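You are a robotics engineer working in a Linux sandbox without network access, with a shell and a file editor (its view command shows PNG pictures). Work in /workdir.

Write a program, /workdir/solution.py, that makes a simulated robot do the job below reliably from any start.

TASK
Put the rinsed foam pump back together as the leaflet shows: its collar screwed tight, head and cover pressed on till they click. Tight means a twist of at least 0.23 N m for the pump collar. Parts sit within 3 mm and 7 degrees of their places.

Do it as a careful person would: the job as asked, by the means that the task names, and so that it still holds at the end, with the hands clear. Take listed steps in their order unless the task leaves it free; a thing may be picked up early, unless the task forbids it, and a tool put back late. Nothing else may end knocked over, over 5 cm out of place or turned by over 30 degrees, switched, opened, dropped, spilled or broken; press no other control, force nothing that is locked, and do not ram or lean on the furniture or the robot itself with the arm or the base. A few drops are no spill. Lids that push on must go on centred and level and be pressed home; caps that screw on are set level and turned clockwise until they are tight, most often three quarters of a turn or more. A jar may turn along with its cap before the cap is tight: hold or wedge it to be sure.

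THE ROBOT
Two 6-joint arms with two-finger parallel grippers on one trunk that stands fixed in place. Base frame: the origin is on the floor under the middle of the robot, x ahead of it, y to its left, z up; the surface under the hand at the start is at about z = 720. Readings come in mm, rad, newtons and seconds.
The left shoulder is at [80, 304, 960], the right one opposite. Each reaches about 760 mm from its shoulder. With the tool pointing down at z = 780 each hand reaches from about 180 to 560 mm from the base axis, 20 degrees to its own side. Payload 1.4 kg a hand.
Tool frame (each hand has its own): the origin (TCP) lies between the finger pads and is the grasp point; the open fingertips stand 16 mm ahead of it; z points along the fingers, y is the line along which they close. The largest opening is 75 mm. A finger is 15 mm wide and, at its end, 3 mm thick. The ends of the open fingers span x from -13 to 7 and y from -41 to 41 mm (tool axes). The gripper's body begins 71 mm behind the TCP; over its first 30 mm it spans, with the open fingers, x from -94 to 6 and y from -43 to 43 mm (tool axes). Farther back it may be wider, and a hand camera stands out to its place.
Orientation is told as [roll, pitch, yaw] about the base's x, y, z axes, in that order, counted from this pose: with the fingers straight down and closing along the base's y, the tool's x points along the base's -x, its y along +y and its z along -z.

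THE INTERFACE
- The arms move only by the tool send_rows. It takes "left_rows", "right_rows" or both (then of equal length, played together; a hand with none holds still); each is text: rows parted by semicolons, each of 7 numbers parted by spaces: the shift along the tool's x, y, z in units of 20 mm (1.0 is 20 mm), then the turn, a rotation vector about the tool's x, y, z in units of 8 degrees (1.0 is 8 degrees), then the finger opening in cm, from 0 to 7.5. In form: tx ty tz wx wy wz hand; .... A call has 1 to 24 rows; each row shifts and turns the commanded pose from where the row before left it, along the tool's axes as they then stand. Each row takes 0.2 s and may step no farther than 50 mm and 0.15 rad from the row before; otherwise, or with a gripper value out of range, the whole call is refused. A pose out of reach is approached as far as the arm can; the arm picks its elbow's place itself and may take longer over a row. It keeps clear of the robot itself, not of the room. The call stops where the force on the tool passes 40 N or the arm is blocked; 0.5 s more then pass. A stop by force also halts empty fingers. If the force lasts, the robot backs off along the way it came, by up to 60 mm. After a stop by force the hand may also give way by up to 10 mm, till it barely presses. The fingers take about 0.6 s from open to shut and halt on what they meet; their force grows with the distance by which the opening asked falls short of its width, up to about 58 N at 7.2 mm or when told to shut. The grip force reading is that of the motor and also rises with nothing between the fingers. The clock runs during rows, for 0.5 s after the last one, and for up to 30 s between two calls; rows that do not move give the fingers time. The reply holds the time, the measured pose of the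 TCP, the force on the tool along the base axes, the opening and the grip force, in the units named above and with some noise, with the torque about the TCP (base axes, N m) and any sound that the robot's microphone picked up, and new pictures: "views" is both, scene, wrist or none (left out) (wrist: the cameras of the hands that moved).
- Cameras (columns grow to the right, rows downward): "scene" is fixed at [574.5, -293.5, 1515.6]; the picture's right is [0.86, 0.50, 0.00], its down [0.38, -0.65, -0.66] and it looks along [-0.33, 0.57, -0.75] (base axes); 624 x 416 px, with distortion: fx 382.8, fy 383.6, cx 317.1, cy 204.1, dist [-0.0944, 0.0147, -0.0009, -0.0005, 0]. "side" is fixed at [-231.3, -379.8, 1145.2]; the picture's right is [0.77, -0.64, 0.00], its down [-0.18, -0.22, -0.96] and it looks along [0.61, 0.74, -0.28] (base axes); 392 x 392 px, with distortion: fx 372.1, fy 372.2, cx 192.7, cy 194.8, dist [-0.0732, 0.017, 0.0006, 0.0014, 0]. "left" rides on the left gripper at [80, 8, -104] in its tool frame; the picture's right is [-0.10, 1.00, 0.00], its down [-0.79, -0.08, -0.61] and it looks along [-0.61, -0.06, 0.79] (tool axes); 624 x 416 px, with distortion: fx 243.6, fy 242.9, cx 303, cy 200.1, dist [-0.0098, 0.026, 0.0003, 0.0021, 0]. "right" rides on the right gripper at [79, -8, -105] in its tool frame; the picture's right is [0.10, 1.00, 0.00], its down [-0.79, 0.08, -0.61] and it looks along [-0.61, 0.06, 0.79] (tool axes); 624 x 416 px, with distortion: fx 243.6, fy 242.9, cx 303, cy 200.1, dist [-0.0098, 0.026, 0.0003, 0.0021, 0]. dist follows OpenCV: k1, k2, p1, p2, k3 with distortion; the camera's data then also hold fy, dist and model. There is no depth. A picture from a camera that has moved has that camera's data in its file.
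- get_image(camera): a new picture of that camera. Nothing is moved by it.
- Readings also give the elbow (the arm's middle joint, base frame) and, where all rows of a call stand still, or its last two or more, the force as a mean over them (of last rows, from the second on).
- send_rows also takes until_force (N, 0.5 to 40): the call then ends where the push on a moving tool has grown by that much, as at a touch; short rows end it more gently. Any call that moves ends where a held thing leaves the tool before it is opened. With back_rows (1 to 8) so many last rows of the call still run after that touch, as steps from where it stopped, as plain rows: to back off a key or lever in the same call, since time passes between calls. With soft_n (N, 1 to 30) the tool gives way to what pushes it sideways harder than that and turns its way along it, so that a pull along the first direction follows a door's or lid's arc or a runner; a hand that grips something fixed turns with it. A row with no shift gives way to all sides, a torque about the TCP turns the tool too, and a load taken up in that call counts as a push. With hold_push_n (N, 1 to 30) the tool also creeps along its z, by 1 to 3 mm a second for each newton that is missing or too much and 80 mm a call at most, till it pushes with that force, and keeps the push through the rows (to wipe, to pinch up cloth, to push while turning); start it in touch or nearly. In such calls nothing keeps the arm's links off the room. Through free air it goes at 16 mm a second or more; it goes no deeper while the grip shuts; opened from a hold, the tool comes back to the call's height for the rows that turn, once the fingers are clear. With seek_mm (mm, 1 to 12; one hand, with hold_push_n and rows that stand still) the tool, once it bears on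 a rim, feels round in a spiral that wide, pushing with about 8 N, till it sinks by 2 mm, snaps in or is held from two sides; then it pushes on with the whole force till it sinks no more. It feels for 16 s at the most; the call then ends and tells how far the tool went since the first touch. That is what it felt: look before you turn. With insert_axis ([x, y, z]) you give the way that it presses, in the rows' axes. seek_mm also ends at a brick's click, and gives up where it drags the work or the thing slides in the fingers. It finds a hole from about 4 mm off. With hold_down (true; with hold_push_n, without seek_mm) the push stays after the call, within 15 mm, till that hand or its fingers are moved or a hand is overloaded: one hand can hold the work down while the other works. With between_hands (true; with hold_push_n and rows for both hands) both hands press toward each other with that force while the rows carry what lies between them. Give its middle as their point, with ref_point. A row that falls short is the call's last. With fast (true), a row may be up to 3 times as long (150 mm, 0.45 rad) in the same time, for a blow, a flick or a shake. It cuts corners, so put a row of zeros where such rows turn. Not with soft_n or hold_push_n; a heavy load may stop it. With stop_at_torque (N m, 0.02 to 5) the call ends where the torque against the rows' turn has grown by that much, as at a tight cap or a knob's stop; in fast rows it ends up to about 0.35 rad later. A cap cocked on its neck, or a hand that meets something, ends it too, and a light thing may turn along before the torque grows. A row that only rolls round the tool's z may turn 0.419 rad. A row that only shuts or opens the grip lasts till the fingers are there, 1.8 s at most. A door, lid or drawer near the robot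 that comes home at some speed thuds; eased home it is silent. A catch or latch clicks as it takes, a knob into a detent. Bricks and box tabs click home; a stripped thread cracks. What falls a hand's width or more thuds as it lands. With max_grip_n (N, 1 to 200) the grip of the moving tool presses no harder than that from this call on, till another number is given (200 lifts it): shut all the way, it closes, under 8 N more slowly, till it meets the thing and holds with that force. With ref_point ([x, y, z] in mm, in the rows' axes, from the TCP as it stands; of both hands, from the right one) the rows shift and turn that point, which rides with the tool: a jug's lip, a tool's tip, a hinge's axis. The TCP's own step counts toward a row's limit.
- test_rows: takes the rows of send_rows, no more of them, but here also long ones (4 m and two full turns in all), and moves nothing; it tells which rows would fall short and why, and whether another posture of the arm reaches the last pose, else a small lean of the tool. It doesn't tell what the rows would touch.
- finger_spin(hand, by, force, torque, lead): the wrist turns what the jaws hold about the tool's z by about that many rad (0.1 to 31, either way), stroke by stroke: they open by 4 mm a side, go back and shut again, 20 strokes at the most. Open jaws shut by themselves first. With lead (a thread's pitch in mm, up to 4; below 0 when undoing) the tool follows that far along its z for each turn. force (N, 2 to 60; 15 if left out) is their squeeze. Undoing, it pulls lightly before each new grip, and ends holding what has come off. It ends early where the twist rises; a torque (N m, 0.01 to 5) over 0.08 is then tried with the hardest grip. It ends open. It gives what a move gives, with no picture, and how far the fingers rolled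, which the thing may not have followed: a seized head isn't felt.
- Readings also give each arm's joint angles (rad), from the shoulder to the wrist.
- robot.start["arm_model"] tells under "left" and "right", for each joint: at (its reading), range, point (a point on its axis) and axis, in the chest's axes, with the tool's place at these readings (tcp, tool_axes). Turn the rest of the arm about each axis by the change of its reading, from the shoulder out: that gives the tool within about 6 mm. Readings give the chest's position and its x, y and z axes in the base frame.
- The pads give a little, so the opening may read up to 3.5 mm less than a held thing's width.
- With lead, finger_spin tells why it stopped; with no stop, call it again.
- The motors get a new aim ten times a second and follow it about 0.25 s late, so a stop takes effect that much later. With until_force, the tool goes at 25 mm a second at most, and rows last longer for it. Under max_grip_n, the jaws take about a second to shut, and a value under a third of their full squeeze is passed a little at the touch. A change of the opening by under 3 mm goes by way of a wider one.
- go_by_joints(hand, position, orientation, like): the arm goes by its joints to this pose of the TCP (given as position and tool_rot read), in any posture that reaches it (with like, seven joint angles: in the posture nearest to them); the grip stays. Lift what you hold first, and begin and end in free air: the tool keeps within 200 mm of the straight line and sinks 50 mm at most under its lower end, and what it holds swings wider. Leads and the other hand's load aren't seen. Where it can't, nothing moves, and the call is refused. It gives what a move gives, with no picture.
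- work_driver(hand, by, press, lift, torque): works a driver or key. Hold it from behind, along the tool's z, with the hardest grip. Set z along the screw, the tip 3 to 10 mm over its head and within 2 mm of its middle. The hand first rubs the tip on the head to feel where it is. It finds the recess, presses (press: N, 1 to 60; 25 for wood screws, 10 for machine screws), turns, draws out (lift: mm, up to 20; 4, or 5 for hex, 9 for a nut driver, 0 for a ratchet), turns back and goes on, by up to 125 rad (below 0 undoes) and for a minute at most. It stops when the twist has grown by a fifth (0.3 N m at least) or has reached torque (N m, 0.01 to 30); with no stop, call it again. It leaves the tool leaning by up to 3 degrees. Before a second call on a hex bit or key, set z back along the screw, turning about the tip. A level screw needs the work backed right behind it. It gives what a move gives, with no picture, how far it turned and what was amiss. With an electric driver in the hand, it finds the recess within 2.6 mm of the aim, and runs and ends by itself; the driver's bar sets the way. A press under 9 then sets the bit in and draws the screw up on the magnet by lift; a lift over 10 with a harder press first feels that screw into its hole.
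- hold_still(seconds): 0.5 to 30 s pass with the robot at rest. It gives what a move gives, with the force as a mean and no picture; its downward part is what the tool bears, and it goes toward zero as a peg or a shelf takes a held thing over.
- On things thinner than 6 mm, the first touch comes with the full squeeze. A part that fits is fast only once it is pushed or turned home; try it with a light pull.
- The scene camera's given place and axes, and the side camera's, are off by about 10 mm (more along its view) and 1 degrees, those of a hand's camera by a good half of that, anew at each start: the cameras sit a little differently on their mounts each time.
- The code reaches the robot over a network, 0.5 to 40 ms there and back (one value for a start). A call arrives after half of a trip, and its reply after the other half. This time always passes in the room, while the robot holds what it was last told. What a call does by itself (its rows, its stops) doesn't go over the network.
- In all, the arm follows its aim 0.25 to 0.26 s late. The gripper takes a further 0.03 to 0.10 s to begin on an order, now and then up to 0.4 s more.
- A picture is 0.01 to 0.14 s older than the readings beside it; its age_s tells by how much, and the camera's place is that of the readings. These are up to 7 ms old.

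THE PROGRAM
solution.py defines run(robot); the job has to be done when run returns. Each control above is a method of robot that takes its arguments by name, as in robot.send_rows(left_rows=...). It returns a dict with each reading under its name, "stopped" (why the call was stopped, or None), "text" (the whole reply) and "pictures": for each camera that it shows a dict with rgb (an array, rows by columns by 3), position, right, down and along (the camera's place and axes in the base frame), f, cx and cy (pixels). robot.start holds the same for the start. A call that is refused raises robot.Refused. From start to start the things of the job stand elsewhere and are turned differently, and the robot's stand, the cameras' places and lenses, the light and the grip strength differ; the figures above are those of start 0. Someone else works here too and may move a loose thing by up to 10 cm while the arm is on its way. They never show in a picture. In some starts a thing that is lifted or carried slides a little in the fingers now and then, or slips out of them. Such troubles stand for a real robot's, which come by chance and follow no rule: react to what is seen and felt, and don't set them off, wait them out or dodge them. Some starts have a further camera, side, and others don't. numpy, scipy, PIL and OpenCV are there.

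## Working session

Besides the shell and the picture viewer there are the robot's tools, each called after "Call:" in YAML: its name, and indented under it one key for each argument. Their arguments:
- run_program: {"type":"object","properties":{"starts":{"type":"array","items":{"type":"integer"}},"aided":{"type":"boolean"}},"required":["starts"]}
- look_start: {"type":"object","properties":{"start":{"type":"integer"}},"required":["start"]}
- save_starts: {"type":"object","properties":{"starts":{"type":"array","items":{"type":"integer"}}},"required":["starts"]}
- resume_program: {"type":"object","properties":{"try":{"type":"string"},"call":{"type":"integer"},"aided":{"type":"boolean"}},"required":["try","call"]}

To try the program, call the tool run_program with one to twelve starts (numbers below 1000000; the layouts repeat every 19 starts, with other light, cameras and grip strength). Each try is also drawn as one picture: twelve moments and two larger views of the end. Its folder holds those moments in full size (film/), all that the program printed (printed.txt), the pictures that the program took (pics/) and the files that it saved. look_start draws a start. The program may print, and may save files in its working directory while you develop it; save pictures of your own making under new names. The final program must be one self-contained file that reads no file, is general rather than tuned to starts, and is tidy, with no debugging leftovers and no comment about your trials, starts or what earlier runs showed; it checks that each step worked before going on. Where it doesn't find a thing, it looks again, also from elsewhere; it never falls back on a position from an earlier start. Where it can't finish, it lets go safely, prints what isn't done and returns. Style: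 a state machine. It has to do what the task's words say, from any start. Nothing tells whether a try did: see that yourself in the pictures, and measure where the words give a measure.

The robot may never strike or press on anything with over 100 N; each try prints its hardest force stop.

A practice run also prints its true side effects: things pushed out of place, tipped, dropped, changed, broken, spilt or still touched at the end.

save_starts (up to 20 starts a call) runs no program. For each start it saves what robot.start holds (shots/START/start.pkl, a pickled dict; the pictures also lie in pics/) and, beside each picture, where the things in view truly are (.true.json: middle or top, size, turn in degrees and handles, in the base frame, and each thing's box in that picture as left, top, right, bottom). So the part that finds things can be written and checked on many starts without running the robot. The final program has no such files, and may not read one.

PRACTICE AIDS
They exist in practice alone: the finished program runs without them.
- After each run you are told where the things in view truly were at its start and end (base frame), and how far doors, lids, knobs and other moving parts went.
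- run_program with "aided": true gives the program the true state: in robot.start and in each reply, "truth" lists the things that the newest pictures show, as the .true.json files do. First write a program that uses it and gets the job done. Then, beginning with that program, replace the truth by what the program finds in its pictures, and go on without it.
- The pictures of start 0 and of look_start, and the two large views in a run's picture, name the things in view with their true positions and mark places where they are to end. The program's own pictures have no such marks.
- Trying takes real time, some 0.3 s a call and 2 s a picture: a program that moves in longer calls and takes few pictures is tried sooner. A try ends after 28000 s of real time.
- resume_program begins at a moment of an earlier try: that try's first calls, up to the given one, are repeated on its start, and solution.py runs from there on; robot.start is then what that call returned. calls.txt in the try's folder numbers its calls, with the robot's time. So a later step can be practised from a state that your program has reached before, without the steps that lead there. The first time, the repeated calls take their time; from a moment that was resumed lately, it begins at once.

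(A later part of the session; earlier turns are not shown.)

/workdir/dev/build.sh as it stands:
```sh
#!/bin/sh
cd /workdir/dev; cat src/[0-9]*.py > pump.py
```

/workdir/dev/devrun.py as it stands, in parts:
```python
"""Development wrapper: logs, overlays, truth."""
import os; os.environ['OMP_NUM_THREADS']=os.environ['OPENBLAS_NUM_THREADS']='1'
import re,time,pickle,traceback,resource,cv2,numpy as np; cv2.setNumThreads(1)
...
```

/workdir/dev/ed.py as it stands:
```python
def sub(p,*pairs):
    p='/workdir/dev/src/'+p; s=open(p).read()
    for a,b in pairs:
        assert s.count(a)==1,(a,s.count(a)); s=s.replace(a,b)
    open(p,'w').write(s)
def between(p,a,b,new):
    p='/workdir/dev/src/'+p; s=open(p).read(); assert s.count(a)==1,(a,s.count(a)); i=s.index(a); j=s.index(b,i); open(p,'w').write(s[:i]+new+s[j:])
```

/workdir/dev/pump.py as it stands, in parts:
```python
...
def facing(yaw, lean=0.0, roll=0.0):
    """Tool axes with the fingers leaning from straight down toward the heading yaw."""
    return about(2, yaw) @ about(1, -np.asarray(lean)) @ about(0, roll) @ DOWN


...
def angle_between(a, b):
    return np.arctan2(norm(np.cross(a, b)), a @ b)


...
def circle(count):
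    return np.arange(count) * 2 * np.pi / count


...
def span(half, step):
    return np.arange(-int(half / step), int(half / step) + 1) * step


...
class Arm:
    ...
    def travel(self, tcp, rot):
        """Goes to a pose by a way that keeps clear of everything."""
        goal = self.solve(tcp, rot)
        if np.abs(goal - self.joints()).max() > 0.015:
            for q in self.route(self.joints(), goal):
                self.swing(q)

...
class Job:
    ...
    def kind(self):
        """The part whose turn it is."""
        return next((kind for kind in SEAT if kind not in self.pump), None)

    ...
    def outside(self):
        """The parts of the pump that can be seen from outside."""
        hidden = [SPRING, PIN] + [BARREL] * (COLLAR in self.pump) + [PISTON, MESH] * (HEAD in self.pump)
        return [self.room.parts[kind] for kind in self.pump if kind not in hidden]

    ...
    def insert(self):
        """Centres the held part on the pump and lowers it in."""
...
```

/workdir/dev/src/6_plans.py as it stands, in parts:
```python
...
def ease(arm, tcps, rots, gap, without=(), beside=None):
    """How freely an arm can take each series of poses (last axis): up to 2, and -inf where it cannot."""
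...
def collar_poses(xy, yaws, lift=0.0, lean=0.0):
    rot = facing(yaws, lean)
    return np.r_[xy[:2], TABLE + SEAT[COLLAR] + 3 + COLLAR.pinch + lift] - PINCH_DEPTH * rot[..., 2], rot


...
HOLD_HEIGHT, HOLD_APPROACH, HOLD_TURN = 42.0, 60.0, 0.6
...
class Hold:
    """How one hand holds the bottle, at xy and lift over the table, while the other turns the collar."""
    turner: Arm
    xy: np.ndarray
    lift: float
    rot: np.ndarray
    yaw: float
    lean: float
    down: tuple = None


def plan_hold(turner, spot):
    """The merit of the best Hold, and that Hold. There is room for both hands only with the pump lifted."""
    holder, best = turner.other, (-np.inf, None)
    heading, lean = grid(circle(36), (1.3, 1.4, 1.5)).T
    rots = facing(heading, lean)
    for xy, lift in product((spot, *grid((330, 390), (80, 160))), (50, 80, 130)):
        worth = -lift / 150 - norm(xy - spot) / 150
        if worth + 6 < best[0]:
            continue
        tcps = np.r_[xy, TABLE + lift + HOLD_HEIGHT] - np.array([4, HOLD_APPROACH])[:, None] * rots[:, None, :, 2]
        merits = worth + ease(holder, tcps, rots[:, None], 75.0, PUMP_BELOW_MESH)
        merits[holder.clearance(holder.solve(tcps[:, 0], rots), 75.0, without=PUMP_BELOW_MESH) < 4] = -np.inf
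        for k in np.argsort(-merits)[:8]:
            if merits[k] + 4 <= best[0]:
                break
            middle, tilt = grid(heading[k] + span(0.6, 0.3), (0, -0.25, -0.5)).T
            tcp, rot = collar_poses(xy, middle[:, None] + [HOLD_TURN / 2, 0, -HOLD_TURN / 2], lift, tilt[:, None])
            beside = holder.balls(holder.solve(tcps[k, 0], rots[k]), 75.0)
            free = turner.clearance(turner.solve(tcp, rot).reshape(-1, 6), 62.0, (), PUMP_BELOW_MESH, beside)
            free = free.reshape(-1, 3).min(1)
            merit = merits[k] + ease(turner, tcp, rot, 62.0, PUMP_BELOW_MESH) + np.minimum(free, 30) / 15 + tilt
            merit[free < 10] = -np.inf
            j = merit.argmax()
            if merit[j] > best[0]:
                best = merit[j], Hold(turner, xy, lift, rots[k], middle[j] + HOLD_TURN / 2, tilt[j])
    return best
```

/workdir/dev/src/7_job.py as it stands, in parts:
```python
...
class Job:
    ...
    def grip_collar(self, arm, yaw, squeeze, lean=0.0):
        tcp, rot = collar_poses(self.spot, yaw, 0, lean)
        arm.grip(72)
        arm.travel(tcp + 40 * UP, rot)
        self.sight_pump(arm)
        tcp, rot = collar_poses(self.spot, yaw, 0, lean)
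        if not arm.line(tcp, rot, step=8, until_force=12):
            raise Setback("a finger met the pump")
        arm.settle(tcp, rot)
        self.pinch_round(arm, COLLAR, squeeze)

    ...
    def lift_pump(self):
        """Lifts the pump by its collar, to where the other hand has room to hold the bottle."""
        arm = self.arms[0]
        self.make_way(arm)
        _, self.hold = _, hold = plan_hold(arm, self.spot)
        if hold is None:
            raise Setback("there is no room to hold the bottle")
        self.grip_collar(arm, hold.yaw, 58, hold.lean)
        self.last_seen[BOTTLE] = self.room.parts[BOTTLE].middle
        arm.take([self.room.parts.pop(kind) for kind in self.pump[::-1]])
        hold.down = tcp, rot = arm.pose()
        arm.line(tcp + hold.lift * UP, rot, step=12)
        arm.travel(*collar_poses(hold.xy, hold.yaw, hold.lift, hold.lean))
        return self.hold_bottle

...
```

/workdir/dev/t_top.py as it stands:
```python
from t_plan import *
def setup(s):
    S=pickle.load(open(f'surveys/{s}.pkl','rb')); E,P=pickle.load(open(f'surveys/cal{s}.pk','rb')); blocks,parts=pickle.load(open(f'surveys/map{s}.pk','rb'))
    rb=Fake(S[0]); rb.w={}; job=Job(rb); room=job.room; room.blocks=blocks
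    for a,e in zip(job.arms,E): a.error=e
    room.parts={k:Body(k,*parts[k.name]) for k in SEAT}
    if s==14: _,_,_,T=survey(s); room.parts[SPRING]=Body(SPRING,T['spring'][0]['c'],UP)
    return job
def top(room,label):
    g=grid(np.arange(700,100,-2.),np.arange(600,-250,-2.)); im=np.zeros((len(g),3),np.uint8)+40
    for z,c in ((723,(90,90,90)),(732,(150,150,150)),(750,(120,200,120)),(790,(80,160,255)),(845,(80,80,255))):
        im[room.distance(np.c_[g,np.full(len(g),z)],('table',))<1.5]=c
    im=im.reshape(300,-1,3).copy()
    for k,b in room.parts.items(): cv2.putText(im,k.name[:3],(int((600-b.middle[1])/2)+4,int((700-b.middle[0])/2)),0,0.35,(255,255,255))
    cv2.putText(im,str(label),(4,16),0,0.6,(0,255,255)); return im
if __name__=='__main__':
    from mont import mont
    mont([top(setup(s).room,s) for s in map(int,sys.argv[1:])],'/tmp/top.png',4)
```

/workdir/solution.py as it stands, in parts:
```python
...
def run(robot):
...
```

```bash
cd /workdir/dev; cat > t_dry.py <<'E'
"""Dry run of the whole state machine on a kinematic stand-in, vision stubbed."""
import os; os.environ['OMP_NUM_THREADS']=os.environ['OPENBLAS_NUM_THREADS']='1'
from t_top import *; import pump,io,contextlib,traceback
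def dry(s,change=None):
    job=setup(s); rb=job.link.robot; job.surveyed=True; o=[]; t0=time.time(); pump.MOST_SETBACKS=4
    if change: change(job)
    class V: pass
    job.link.look=lambda *arms:[V() for a in arms]
    pump.best_shift=lambda v,b,s,**k:replace(b,score=1); pump.refine=lambda v,b:b
    pump.sightings=lambda *a:None; pump.likeliest=lambda *a:(np.zeros((1,3)),[1.0])
    pump.search=lambda v,room,kind,region:room.parts.get(kind)
    def nozzle(v,b): return np.array([np.cos(s),np.sin(s),0])
    pump.find_nozzle=nozzle
    class V:
        eye=np.zeros(3)
        def shows(s,p): return False
    def compare(arm,extra,spread,reach): return {**{b.kind:replace(b,score=1) for b in job.outside()},extra.kind:replace(extra,score=1)}
    job.compare=compare
    def trace(what,*a):
        if what=='grip':
            g=a[0]; rb.w={g.arm.name:g.width}
            if a[1] or g.merit<1.3 or g.arm.side<0: o.append('%s:%s p%d o%d l%.1f m%.1f%s'%(g.body.kind.name[:3],g.arm.name[0],g.pinch,g.play,angle_between(-g.rot[:,2],g.body.axis),g.merit,' SHIFT' if a[1] else ''))
        if what=='twist': rb.r['left_ft_torque']=np.add(rb.r['left_ft_torque'],[0,0,0.1])
        if what=='check': job.link.snaps=job.presses
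    pump.trace=trace
    pr=job.pinch_round
    def pinch_round(arm,kind,sq): rb.w[arm.name]=2*kind.radius; pr(arm,kind,sq)
    job.pinch_round=pinch_round
    rel=job.release
    def release(arm,*a): rel(arm,*a); rb.w={}
    job.release=release; job.survey=job.choose
    out=io.StringIO()
    with contextlib.redirect_stdout(out):
        try: job.run()
        except Exception: print(traceback.format_exc())
    return '%s %s | %s calls %d t%.0f'%(s,' | '.join(o),out.getvalue().replace('\nsetback','; ').strip()[:900],rb.n,time.time()-t0)
if __name__=='__main__':
    for s in map(int,sys.argv[1:]): print(dry(s),flush=True)
E
timeout 550 python3 t_dry.py 0
```

```text
0 bot:l p111 o22 l0.1 m1.4 SHIFT | setback: there is no room for the left arm where it should go; : there is no room for the left arm where it should go; : there is no room for the left arm where it should go; : there is no room for the left arm where it should go
Not done: the mesh is not fitted; the head is not fitted; the cover is not fitted; the collar is not tight calls 221 t30
```

```bash
cd /workdir/dev; python3 - <<'E'
import t_dry,pump,traceback,sys
class S(pump.Setback):
    def __init__(s,*a): super().__init__(*a); print(' < '.join('%s:%d'%(f.name,f.lineno) for f in traceback.extract_stack()[-2:-7:-1]),file=sys.stderr)
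pump.Setback=S
print(t_dry.dry(0))
E
```

```text
0 bot:l p111 o22 l0.1 m1.4 SHIFT | setback: there is no room for the left arm where it should go; : there is no room for the left arm where it should go; : there is no room for the left arm where it should go; : there is no room for the left arm where it should go
Not done: the mesh is not fitted; the head is not fitted; the cover is not fitted; the collar is not tight calls 221 t29route:1171 < travel:1161 < grip_collar:2003 < lift_pump:2060 < run:1529
route:1171 < travel:1161 < grip_collar:2003 < lift_pump:2060 < run:1529
route:1171 < travel:1161 < grip_collar:2003 < lift_pump:2060 < run:1529
route:1171 < travel:1161 < grip_collar:2003 < lift_pump:2060 < run:1529
```

```bash
cd /workdir/dev; python3 - <<'E'
from ed import *
sub('6_plans.py',
("""    \"\"\"How one hand holds the bottle, at xy and lift over the table, while the other turns the collar.\"\"\"
    turner: Arm
""","""    \"\"\"How one hand holds the bottle, at xy and lift over the table, while the other turns the collar.

    The turning hand leans by lean, takes the collar at first_yaw and starts each stroke at yaw.
    \"\"\"
"""),
("    yaw: float\n    lean: float\n","    first_yaw: float\n    yaw: float\n    lean: float\n"),
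("""    rots = facing(heading, lean)
    for xy, lift in product(""","""    rots, tilts, yaws = facing(heading, lean), np.array([0, -0.25, -0.5]), circle(36)
    tcp, rot = collar_poses(spot, yaws, 0, tilts[:, None])
    taking = ease(turner, np.stack([tcp, tcp - 40 * rot[..., 2], tcp + 80 * UP], -2), rot[..., None, :, :], 72.0, PUMP_BELOW_MESH)
    for xy, lift in product("""),
("span(0.6, 0.3), (0, -0.25, -0.5)).T","span(0.6, 0.3), tilts).T"),
("""            merit[free < 10] = -np.inf
""","""            merit += np.tile(np.minimum(taking.max(1) - 1.5, 0), len(merit) // len(tilts))
            merit[free < 10] = -np.inf
"""),
("Hold(turner, xy, lift, rots[k], middle[j] + HOLD_TURN / 2, tilt[j])","Hold(xy, lift, rots[k], yaws[taking[j % len(tilts)].argmax()],\n                                      middle[j] + HOLD_TURN / 2, tilt[j])"))
sub('7_job.py',("self.grip_collar(arm, hold.yaw, 58, hold.lean)","self.grip_collar(arm, hold.first_yaw, 58, hold.lean)"),
("        arm.travel(tcp + 40 * UP, rot)\n        self.sight_pump","        arm.travel(tcp - 40 * rot[:, 2], rot)\n        self.sight_pump"))
E
timeout 575 sh both.sh t_dry.py
```

```text
0 bot:l p111 o22 l0.1 m1.4 SHIFT | cov:l p33 o22 l0.6 m0.9 | The pump is assembled. calls 398 t45
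1  | The pump is assembled. calls 383 t27
2  | setback: the head's nozzle would be between the fingers
The pump is assembled. calls 397 t27
3 bot:l p111 o22 l0.0 m1.8 SHIFT | setback: the head's nozzle would be between the fingers
The pump is assembled. calls 392 t38
4 bar:l p60 o22 l1.6 m1.6 SHIFT | col:l p9 o22 l0.5 m1.0 | setback: the head's nozzle would be between the fingers
The pump is assembled. calls 403 t37
5 col:l p9 o22 l0.6 m0.7 | setback: the head's nozzle would be between the fingers
The pump is assembled. calls 386 t28
6 bot:l p111 o22 l0.0 m1.8 SHIFT | bar:l p60 o22 l1.5 m1.3 SHIFT | setback: the head's nozzle would be between the fingers
The pump is assembled. calls 424 t45
7  | setback: the head's nozzle would be between the fingers
The pump is assembled. calls 389 t47
8 bot:l p111 o22 l0.2 m1.6 SHIFT | bar:l p110 o22 l1.9 m1.9 SHIFT | setback: the right arm has no clear way
The pump is assembled. calls 410 t36
9 bot:l p111 o22 l0.0 m2.0 SHIFT | bar:l p60 o22 l1.3 m1.5 SHIFT | setback: the head's nozzle would be between the fingers
The pump is assembled. calls 420 t39
10 bot:l p111 o22 l0.9 m0.6 SHIFT | bar:l p110 o22 l1.2 m1.3 | spr:l p32 o22 l1.8 m0.9 SHIFT | hea:l p23 o22 l0.4 m1.3 | hea:l p23 o22 l0.4 m1.1 | setback: the head's nozzle would be between the fingers
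The pump is assembled. calls 426 t44
11 bot:l p111 o22 l0.0 m1.9 SHIFT | spr:l p32 o22 l0.4 m1.1 | setback: the right arm has no clear way
The pump is assembled. calls 393 t39
12 bot:l p45 o22 l0.4 m1.1 SHIFT | bar:l p88 o22 l1.8 m1.3 SHIFT | hea:l p23 o22 l0.2 m1.3 | setback: the head's nozzle would be between the fingers
The pump is assembled. calls 428 t42
13 hea:l p23 o22 l0.4 m1.1 | setback: the head's nozzle would be between the fingers
The pump is assembled. calls 378 t33
14  | setback: the spring cannot be gripped where it seems to be; : the spring is nowhere to be seen; : the spring is nowhere to be seen
Not done: the spring is not fitted; the pin is not fitted; the piston is not fitted; the collar is not fitted; the mesh is not fitted; the head is not fitted; the cover is not fitted; the collar is not tight calls 107 t15
15 bot:l p111 o22 l0.0 m1.6 SHIFT | mes:l p18 o22 l0.5 m1.0 | setback: the head's nozzle would be between the fingers
The pump is assembled. calls 407 t30
16 bar:l p88 o22 l1.6 m1.7 SHIFT | hea:l p23 o22 l0.5 m1.0 | cov:l p33 o22 l0.6 m1.1 | setback: the head's nozzle would be between the fingers
The pump is assembled. calls 421 t34
17 bot:l p111 o22 l0.0 m2.0 SHIFT | The pump is assembled. calls 399 t34
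18 col:l p9 o22 l0.5 m1.0 | The pump is assembled. calls 385 t33
```

```bash
cd /workdir; sh dev/build.sh; cat > solution.py <<'E'
import sys; sys.path.insert(0,'/workdir/dev')
from devrun import run
E
python3 -c "import solution" && echo ok
```

```text
ok
```

Call:
run_program:
  starts: [0,1,2,3,5,7,15]
  aided: true

```text
start 0: the program ran to its end; ended at 950 s after 594 calls; force stops 0; side effects: none; picture: runs/034_start0/film.png
truly, at the start (base frame, mm): pump bottle middle [304.0, 473.0, 779.0], turned -115.0 degrees; pump barrel middle [323.0, 160.0, 732.0], turned 41.0 degrees; pump spring middle [424.0, 113.0, 738.0], turned -70.0 degrees; valve pin middle [326.0, 352.0, 748.0], turned -91.0 degrees; pump piston middle [365.0, 242.0, 743.0], turned 177.0 degrees; foam mesh middle [466.0, 169.0, 730.0], turned 177.0 degrees; pump collar middle [322.0, -2.0, 735.0], turned 162.0 degrees; pump head middle [410.0, 204.0, 734.0], turned 0.0 degrees; pump cover middle [468.0, -52.0, 747.0], turned 143.0 degrees; filter housing middle [305.0, -145.0, 785.0], turned -90.0 degrees; parts holder middle [371.0, 351.0, 762.0], turned -91.0 degrees; filter housing middle [393.0, -145.0, 785.0], turned -90.0 degrees; filter housing middle [481.0, -145.0, 785.0], turned -90.0 degrees; sediment cartridge middle [305.0, -240.0, 777.0], turned -90.0 degrees; drip grid middle [227.0, -200.0, 733.0], turned -90.0 degrees; carbon cartridge middle [393.0, -240.0, 777.0], turned -90.0 degrees
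truly, at the end (base frame, mm): pump bottle middle [259.0, 83.0, 779.0], turned -172.0 degrees; pump spring middle [258.0, 82.0, 800.0], turned -144.0 degrees; valve pin middle [257.0, 81.0, 815.0], turned 140.0 degrees; pump piston middle [258.0, 82.0, 844.0], turned 35.0 degrees; foam mesh middle [258.0, 82.0, 868.0], turned 131.0 degrees; pump collar middle [259.0, 83.0, 841.0], turned -154.0 degrees; pump head middle [256.0, 81.0, 872.0], turned -59.0 degrees; pump cover middle [259.0, 83.0, 867.0], turned 173.0 degrees; sediment cartridge middle [305.0, -240.0, 777.0], turned -90.0 degrees; carbon cartridge middle [393.0, -240.0, 777.0], turned -90.0 degrees; filter housing middle [305.0, -145.0, 785.0], turned -90.0 degrees; seal ring middle [245.0, -352.0, 734.0], turned -90.0 degrees; filter housing middle [393.0, -145.0, 785.0], turned -90.0 degrees; drip grid middle [227.0, -200.0, 733.0], turned -90.0 degrees; seal ring middle [245.0, -440.0, 734.0], turned -90.0 degrees; parts holder middle [371.0, 351.0, 762.0], turned -90.0 degrees
setback: the right arm has no clear way
setback: the cover is not where it was
The pump is assembled.
END calls 594 pics 113 real 1720 cpu 144 setbacks 2 MB 330

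start 1: the program ran to its end; ended at 846 s after 501 calls; force stops 0; side effects: none; picture: runs/034_start1/film.png
truly, at the start (base frame, mm): pump bottle middle [359.0, 243.0, 779.0], turned 179.0 degrees; pump barrel middle [485.0, 110.0, 732.0], turned 159.0 degrees; pump spring middle [446.0, 186.0, 738.0], turned 9.0 degrees; valve pin middle [269.0, 320.0, 748.0], turned -90.0 degrees; pump piston middle [222.0, 76.0, 743.0], turned 68.0 degrees; foam mesh middle [460.0, 220.0, 730.0], turned 6.0 degrees; pump collar middle [343.0, 1.0, 735.0], turned -54.0 degrees; pump head middle [243.0, 224.0, 734.0], turned -130.0 degrees; pump cover middle [385.0, 134.0, 747.0], turned 10.0 degrees; filter housing middle [305.0, -145.0, 785.0], turned -90.0 degrees; parts holder middle [314.0, 320.0, 762.0], turned -90.0 degrees; filter housing middle [393.0, -145.0, 785.0], turned -90.0 degrees; sediment cartridge middle [305.0, -240.0, 777.0], turned -90.0 degrees; filter housing middle [481.0, -145.0, 785.0], turned -90.0 degrees; drip grid middle [227.0, -200.0, 733.0], turned -90.0 degrees; carbon cartridge middle [393.0, -240.0, 777.0], turned -90.0 degrees
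truly, at the end (base frame, mm): pump bottle middle [374.0, 250.0, 779.0], turned 98.0 degrees; pump barrel middle [374.0, 250.0, 789.0], turned 100.0 degrees; pump spring middle [374.0, 251.0, 800.0], turned -107.0 degrees; valve pin middle [375.0, 251.0, 815.0], turned 133.0 degrees; pump piston middle [374.0, 251.0, 844.0], turned 115.0 degrees; foam mesh middle [375.0, 250.0, 868.0], turned -56.0 degrees; pump collar middle [374.0, 250.0, 841.0], turned 36.0 degrees; pump head middle [372.0, 250.0, 872.0], turned -70.0 degrees; pump cover middle [374.0, 250.0, 867.0], turned 10.0 degrees; sediment cartridge middle [305.0, -240.0, 777.0], turned -90.0 degrees; carbon cartridge middle [393.0, -240.0, 777.0], turned -90.0 degrees; seal ring middle [245.0, -352.0, 734.0], turned -90.0 degrees; parts holder middle [314.0, 320.0, 762.0], turned -90.0 degrees; filter housing middle [305.0, -145.0, 785.0], turned -90.0 degrees; seal ring middle [245.0, -440.0, 734.0], turned -90.0 degrees; filter housing middle [393.0, -145.0, 785.0], turned -90.0 degrees
The pump is assembled.
END calls 501 pics 99 real 1457 cpu 126 setbacks 0 MB 327

start 2: the program ran to its end; ended at 978 s after 621 calls; force stops 0; side effects: none; picture: runs/034_start2/film.png
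truly, at the start (base frame, mm): pump bottle middle [386.0, 217.0, 779.0], turned 45.0 degrees; pump barrel middle [270.0, 161.0, 732.0], turned 179.0 degrees; pump spring middle [469.0, 184.0, 738.0], turned 3.0 degrees; valve pin middle [350.0, 364.0, 748.0], turned -80.0 degrees; pump piston middle [472.0, 104.0, 743.0], turned 70.0 degrees; foam mesh middle [485.0, 232.0, 730.0], turned -112.0 degrees; pump collar middle [388.0, 67.0, 735.0], turned 160.0 degrees; pump head middle [334.0, -25.0, 734.0], turned -24.0 degrees; pump cover middle [260.0, 59.0, 747.0], turned 68.0 degrees; filter housing middle [305.0, -145.0, 785.0], turned -90.0 degrees; filter housing middle [393.0, -145.0, 785.0], turned -90.0 degrees; parts holder middle [394.0, 372.0, 762.0], turned -80.0 degrees; sediment cartridge middle [305.0, -240.0, 777.0], turned -90.0 degrees; drip grid middle [227.0, -200.0, 733.0], turned -90.0 degrees; filter housing middle [481.0, -145.0, 785.0], turned -90.0 degrees; carbon cartridge middle [393.0, -240.0, 777.0], turned -90.0 degrees
truly, at the end (base frame, mm): pump bottle middle [399.0, 204.0, 779.0], turned 139.0 degrees; pump barrel middle [399.0, 204.0, 789.0], turned 71.0 degrees; pump spring middle [400.0, 204.0, 800.0], turned 128.0 degrees; valve pin middle [399.0, 204.0, 815.0], turned 28.0 degrees; pump piston middle [399.0, 204.0, 844.0], turned 72.0 degrees; foam mesh middle [399.0, 205.0, 868.0], turned -171.0 degrees; pump collar middle [399.0, 204.0, 841.0], turned 10.0 degrees; pump head middle [397.0, 202.0, 872.0], turned -24.0 degrees; pump cover middle [399.0, 204.0, 867.0], turned 120.0 degrees; sediment cartridge middle [305.0, -240.0, 777.0], turned -90.0 degrees; seal ring middle [245.0, -352.0, 734.0], turned -90.0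 degrees; carbon cartridge middle [393.0, -240.0, 777.0], turned -90.0 degrees; filter housing middle [305.0, -145.0, 785.0], turned -90.0 degrees; seal ring middle [245.0, -440.0, 734.0], turned -90.0 degrees; parts holder middle [394.0, 372.0, 762.0], turned -80.0 degrees; drip grid middle [227.0, -200.0, 733.0], turned -90.0 degrees
setback: the collar is not seated
The pump is assembled.
END calls 621 pics 113 real 1777 cpu 142 setbacks 1 MB 331

start 3: the program ran to its end; ended at 936 s after 560 calls; force stops 0; side effects: none; picture: runs/034_start3/film.png
truly, at the start (base frame, mm): pump bottle middle [427.0, 452.0, 779.0], turned -139.0 degrees; pump barrel middle [541.0, 239.0, 732.0], turned -7.0 degrees; pump spring middle [343.0, 97.0, 738.0], turned 104.0 degrees; valve pin middle [311.0, 307.0, 748.0], turned -87.0 degrees; pump piston middle [517.0, 68.0, 743.0], turned -177.0 degrees; foam mesh middle [450.0, 241.0, 730.0], turned 119.0 degrees; pump collar middle [435.0, 172.0, 735.0], turned 77.0 degrees; pump head middle [438.0, 9.0, 734.0], turned 53.0 degrees; pump cover middle [328.0, 214.0, 747.0], turned -112.0 degrees; filter housing middle [355.0, -145.0, 785.0], turned -90.0 degrees; filter housing middle [443.0, -145.0, 785.0], turned -90.0 degrees; parts holder middle [356.0, 310.0, 762.0], turned -87.0 degrees; drip grid middle [277.0, -200.0, 733.0], turned -90.0 degrees; sediment cartridge middle [355.0, -240.0, 777.0], turned -90.0 degrees; filter housing middle [531.0, -145.0, 785.0], turned -90.0 degrees; carbon cartridge middle [443.0, -240.0, 777.0], turned -90.0 degrees
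truly, at the end (base frame, mm): pump bottle middle [270.0, 127.0, 779.0], turned 155.0 degrees; pump barrel middle [269.0, 127.0, 789.0], turned -110.0 degrees; pump spring middle [269.0, 128.0, 800.0], turned 86.0 degrees; valve pin middle [269.0, 129.0, 815.0], turned -171.0 degrees; pump piston middle [269.0, 128.0, 844.0], turned 16.0 degrees; foam mesh middle [270.0, 128.0, 868.0], turned -127.0 degrees; pump collar middle [270.0, 127.0, 841.0], turned 173.0 degrees; pump head middle [270.0, 125.0, 872.0], turned 21.0 degrees; pump cover middle [270.0, 127.0, 867.0], turned -93.0 degrees; sediment cartridge middle [355.0, -240.0, 777.0], turned -90.0 degrees; seal ring middle [295.0, -352.0, 734.0], turned -90.0 degrees; parts holder middle [356.0, 310.0, 762.0], turned -87.0 degrees; filter housing middle [355.0, -145.0, 785.0], turned -90.0 degrees; carbon cartridge middle [443.0, -240.0, 777.0], turned -90.0 degrees; seal ring middle [295.0, -440.0, 734.0], turned -90.0 degrees; drip grid middle [277.0, -200.0, 733.0], turned -90.0 degrees
setback: the collar is not seated
The pump is assembled.
END calls 560 pics 114 real 1690 cpu 146 setbacks 1 MB 323

start 5: the program ran to its end; ended at 873 s after 506 calls; force stops 0; side effects: none; picture: runs/034_start5/film.png
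truly, at the start (base frame, mm): pump bottle middle [270.0, 229.0, 779.0], turned 5.0 degrees; pump barrel middle [377.0, 280.0, 734.0], turned 44.0 degrees; pump spring middle [412.0, 426.0, 738.0], turned 44.0 degrees; valve pin middle [267.0, 331.0, 748.0], turned -87.0 degrees; pump piston middle [431.0, 77.0, 743.0], turned 46.0 degrees; foam mesh middle [492.0, 165.0, 730.0], turned -135.0 degrees; pump collar middle [385.0, -60.0, 735.0], turned -146.0 degrees; pump head middle [409.0, 19.0, 734.0], turned 38.0 degrees; pump cover middle [369.0, 153.0, 747.0], turned 101.0 degrees; sediment cartridge middle [305.0, -240.0, 777.0], turned -90.0 degrees; carbon cartridge middle [393.0, -240.0, 777.0], turned -90.0 degrees; seal ring middle [245.0, -352.0, 734.0], turned -90.0 degrees; parts holder middle [312.0, 333.0, 762.0], turned -87.0 degrees; seal ring middle [245.0, -440.0, 734.0], turned -90.0 degrees; seal rest middle [245.0, -440.0, 726.0], turned -90.0 degrees; water filter base middle [410.0, -440.0, 750.0], turned -90.0 degrees
truly, at the end (base frame, mm): pump bottle middle [274.0, 237.0, 779.0], turned -32.0 degrees; pump barrel middle [274.0, 238.0, 789.0], turned -13.0 degrees; pump piston middle [274.0, 238.0, 844.0], turned 48.0 degrees; foam mesh middle [275.0, 238.0, 868.0], turned -44.0 degrees; pump collar middle [274.0, 237.0, 841.0], turned -12.0 degrees; pump head middle [273.0, 235.0, 872.0], turned -11.0 degrees; pump cover middle [275.0, 237.0, 867.0], turned 162.0 degrees; sediment cartridge middle [305.0, -240.0, 777.0], turned -90.0 degrees; carbon cartridge middle [393.0, -240.0, 777.0], turned -90.0 degrees; seal ring middle [245.0, -352.0, 734.0], turned -90.0 degrees; parts holder middle [312.0, 333.0, 762.0], turned -87.0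 degrees; filter housing middle [305.0, -145.0, 785.0], turned -90.0 degrees; seal ring middle [245.0, -440.0, 734.0], turned -90.0 degrees; filter housing middle [393.0, -145.0, 785.0], turned -90.0 degrees; drip grid middle [227.0, -200.0, 733.0], turned -90.0 degrees; seal rest middle [245.0, -440.0, 726.0], turned -90.0 degrees
setback: the collar is not where it was
The pump is assembled.
END calls 506 pics 103 real 1540 cpu 149 setbacks 1 MB 334

start 7: the program ran to its end; ended at 882 s after 546 calls; force stops 0; side effects: none; picture: runs/034_start7/film.png
truly, at the start (base frame, mm): pump bottle middle [261.0, 114.0, 779.0], turned 0.0 degrees; pump barrel middle [366.0, 183.0, 732.0], turned 179.0 degrees; pump spring middle [265.0, 47.0, 738.0], turned -64.0 degrees; valve pin middle [264.0, 313.0, 748.0], turned -79.0 degrees; pump piston middle [412.0, 162.0, 743.0], turned -105.0 degrees; foam mesh middle [240.0, 458.0, 730.0], turned -4.0 degrees; pump collar middle [452.0, 25.0, 735.0], turned -40.0 degrees; pump head middle [430.0, 227.0, 734.0], turned -24.0 degrees; pump cover middle [244.0, 210.0, 747.0], turned -108.0 degrees; filter housing middle [305.0, -145.0, 785.0], turned -90.0 degrees; parts holder middle [308.0, 321.0, 762.0], turned -79.0 degrees; filter housing middle [393.0, -145.0, 785.0], turned -90.0 degrees; sediment cartridge middle [305.0, -240.0, 777.0], turned -90.0 degrees; filter housing middle [481.0, -145.0, 785.0], turned -90.0 degrees; drip grid middle [227.0, -200.0, 733.0], turned -90.0 degrees; carbon cartridge middle [393.0, -240.0, 777.0], turned -90.0 degrees
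truly, at the end (base frame, mm): pump bottle middle [267.0, 114.0, 779.0], turned -79.0 degrees; pump barrel middle [267.0, 113.0, 789.0], turned -79.0 degrees; pump piston middle [267.0, 113.0, 844.0], turned 136.0 degrees; pump collar middle [267.0, 114.0, 841.0], turned 4.0 degrees; pump head middle [269.0, 111.0, 872.0], turned 49.0 degrees; pump cover middle [267.0, 114.0, 867.0], turned -78.0 degrees; sediment cartridge middle [305.0, -240.0, 777.0], turned -90.0 degrees; parts holder middle [308.0, 321.0, 762.0], turned -79.0 degrees; carbon cartridge middle [393.0, -240.0, 777.0], turned -90.0 degrees; seal ring middle [245.0, -352.0, 734.0], turned -90.0 degrees; filter housing middle [305.0, -145.0, 785.0], turned -90.0 degrees; seal ring middle [245.0, -440.0, 734.0], turned -90.0 degrees; drip grid middle [227.0, -200.0, 733.0], turned -90.0 degrees; filter housing middle [393.0, -145.0, 785.0], turned -90.0 degrees; seal rest middle [245.0, -440.0, 726.0], turned -90.0 degrees; ceramic cartridge middle [481.0, -240.0, 777.0], turned -90.0 degrees
The pump is assembled.
END calls 546 pics 103 real 1606 cpu 136 setbacks 0 MB 327

start 15: the program ran to its end; ended at 545 s after 215 calls; force stops 0; side effects: none; picture: runs/034_start15/film.png
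truly, at the start (base frame, mm): pump bottle middle [487.0, 238.0, 779.0], turned 179.0 degrees; pump barrel middle [247.0, 151.0, 732.0], turned 63.0 degrees; pump spring middle [237.0, 20.0, 738.0], turned 51.0 degrees; valve pin middle [321.0, 323.0, 748.0], turned -84.0 degrees; pump piston middle [350.0, 447.0, 743.0], turned -43.0 degrees; foam mesh middle [192.0, 322.0, 730.0], turned -166.0 degrees; pump collar middle [396.0, 148.0, 735.0], turned 127.0 degrees; pump head middle [315.0, -4.0, 734.0], turned 125.0 degrees; pump cover middle [406.0, -40.0, 747.0], turned -113.0 degrees; filter housing middle [305.0, -145.0, 785.0], turned -90.0 degrees; parts holder middle [366.0, 328.0, 762.0], turned -84.0 degrees; filter housing middle [393.0, -145.0, 785.0], turned -90.0 degrees; filter housing middle [481.0, -145.0, 785.0], turned -90.0 degrees; sediment cartridge middle [305.0, -240.0, 777.0], turned -90.0 degrees; drip grid middle [227.0, -200.0, 733.0], turned -90.0 degrees; carbon cartridge middle [393.0, -240.0, 777.0], turned -90.0 degrees
truly, at the end (base frame, mm): pump bottle middle [327.0, 233.0, 779.0], turned 168.0 degrees; pump barrel middle [327.0, 233.0, 789.0], turned 66.0 degrees; pump spring middle [237.0, 20.0, 738.0], turned 51.0 degrees; valve pin middle [321.0, 323.0, 748.0], turned -84.0 degrees; pump piston middle [350.0, 447.0, 743.0], turned -43.0 degrees; foam mesh middle [192.0, 322.0, 730.0], turned -166.0 degrees; pump collar middle [396.0, 148.0, 735.0], turned 127.0 degrees; pump head middle [315.0, -4.0, 734.0], turned 125.0 degrees; pump cover middle [406.0, -40.0, 747.0], turned -113.0 degrees; sediment cartridge middle [305.0, -240.0, 777.0], turned -90.0 degrees; carbon cartridge middle [393.0, -240.0, 777.0],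 turned -90.0 degrees; seal ring middle [245.0, -352.0, 734.0], turned -90.0 degrees; filter housing middle [305.0, -145.0, 785.0], turned -90.0 degrees; parts holder middle [366.0, 328.0, 762.0], turned -84.0 degrees; seal ring middle [245.0, -440.0, 734.0], turned -90.0 degrees; drip grid middle [227.0, -200.0, 733.0], turned -90.0 degrees
setback: the barrel is not where it was
setback: the barrel is nowhere to be seen
setback: the barrel is nowhere to be seen
Not done: the barrel is not fitted; the spring is not fitted; the pin is not fitted; the p
END calls 215 pics 58 real 778 cpu 163 setbacks 10 MB 323
```

```bash
cd /workdir; ls; ls dev dev/src; wc -l dev/src/*.py; ls runs | tail -12
```

```text
dev
pics
runs
shots
solution.py
start0
dev:
E.pkl
__pycache__
arm.py
base.py
both.sh
build.sh
cache.py
crop.py
devrun.py
dumps.py
ed.py
errfit.py
errfit2.py
errs.pkl
errs.py
exp_hold.py
fing.pkl
fingers.py
logrobot.py
mont.py
ov.py
phys.py
pics.py
pump.py
reach.py
show.py
src
src_v1
src_v2
surveys
t1.py
t_body.py
t_body2.py
t_cmp.py
t_dry.py
t_fine.py
t_fine2.py
t_fine3.py
t_grip.py
t_hold.py
t_look.py
t_mem.py
t_ortho.py
t_plan.py
t_scene.py
t_survey.py
t_top.py
truth.py
vis.py

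dev/src:
1_geometry.py
2_parts.py
3_vision.py
4_room.py
5_arm.py
6_plans.py
7_job.py
   190 dev/src/1_geometry.py
   164 dev/src/2_parts.py
   393 dev/src/3_vision.py
   234 dev/src/4_room.py
   232 dev/src/5_arm.py
   266 dev/src/6_plans.py
   712 dev/src/7_job.py
  2191 total
032_start5
032_start7
033_start0
033_start15
033_start7
034_start0
034_start1
034_start15
034_start2
034_start3
034_start5
034_start7
```

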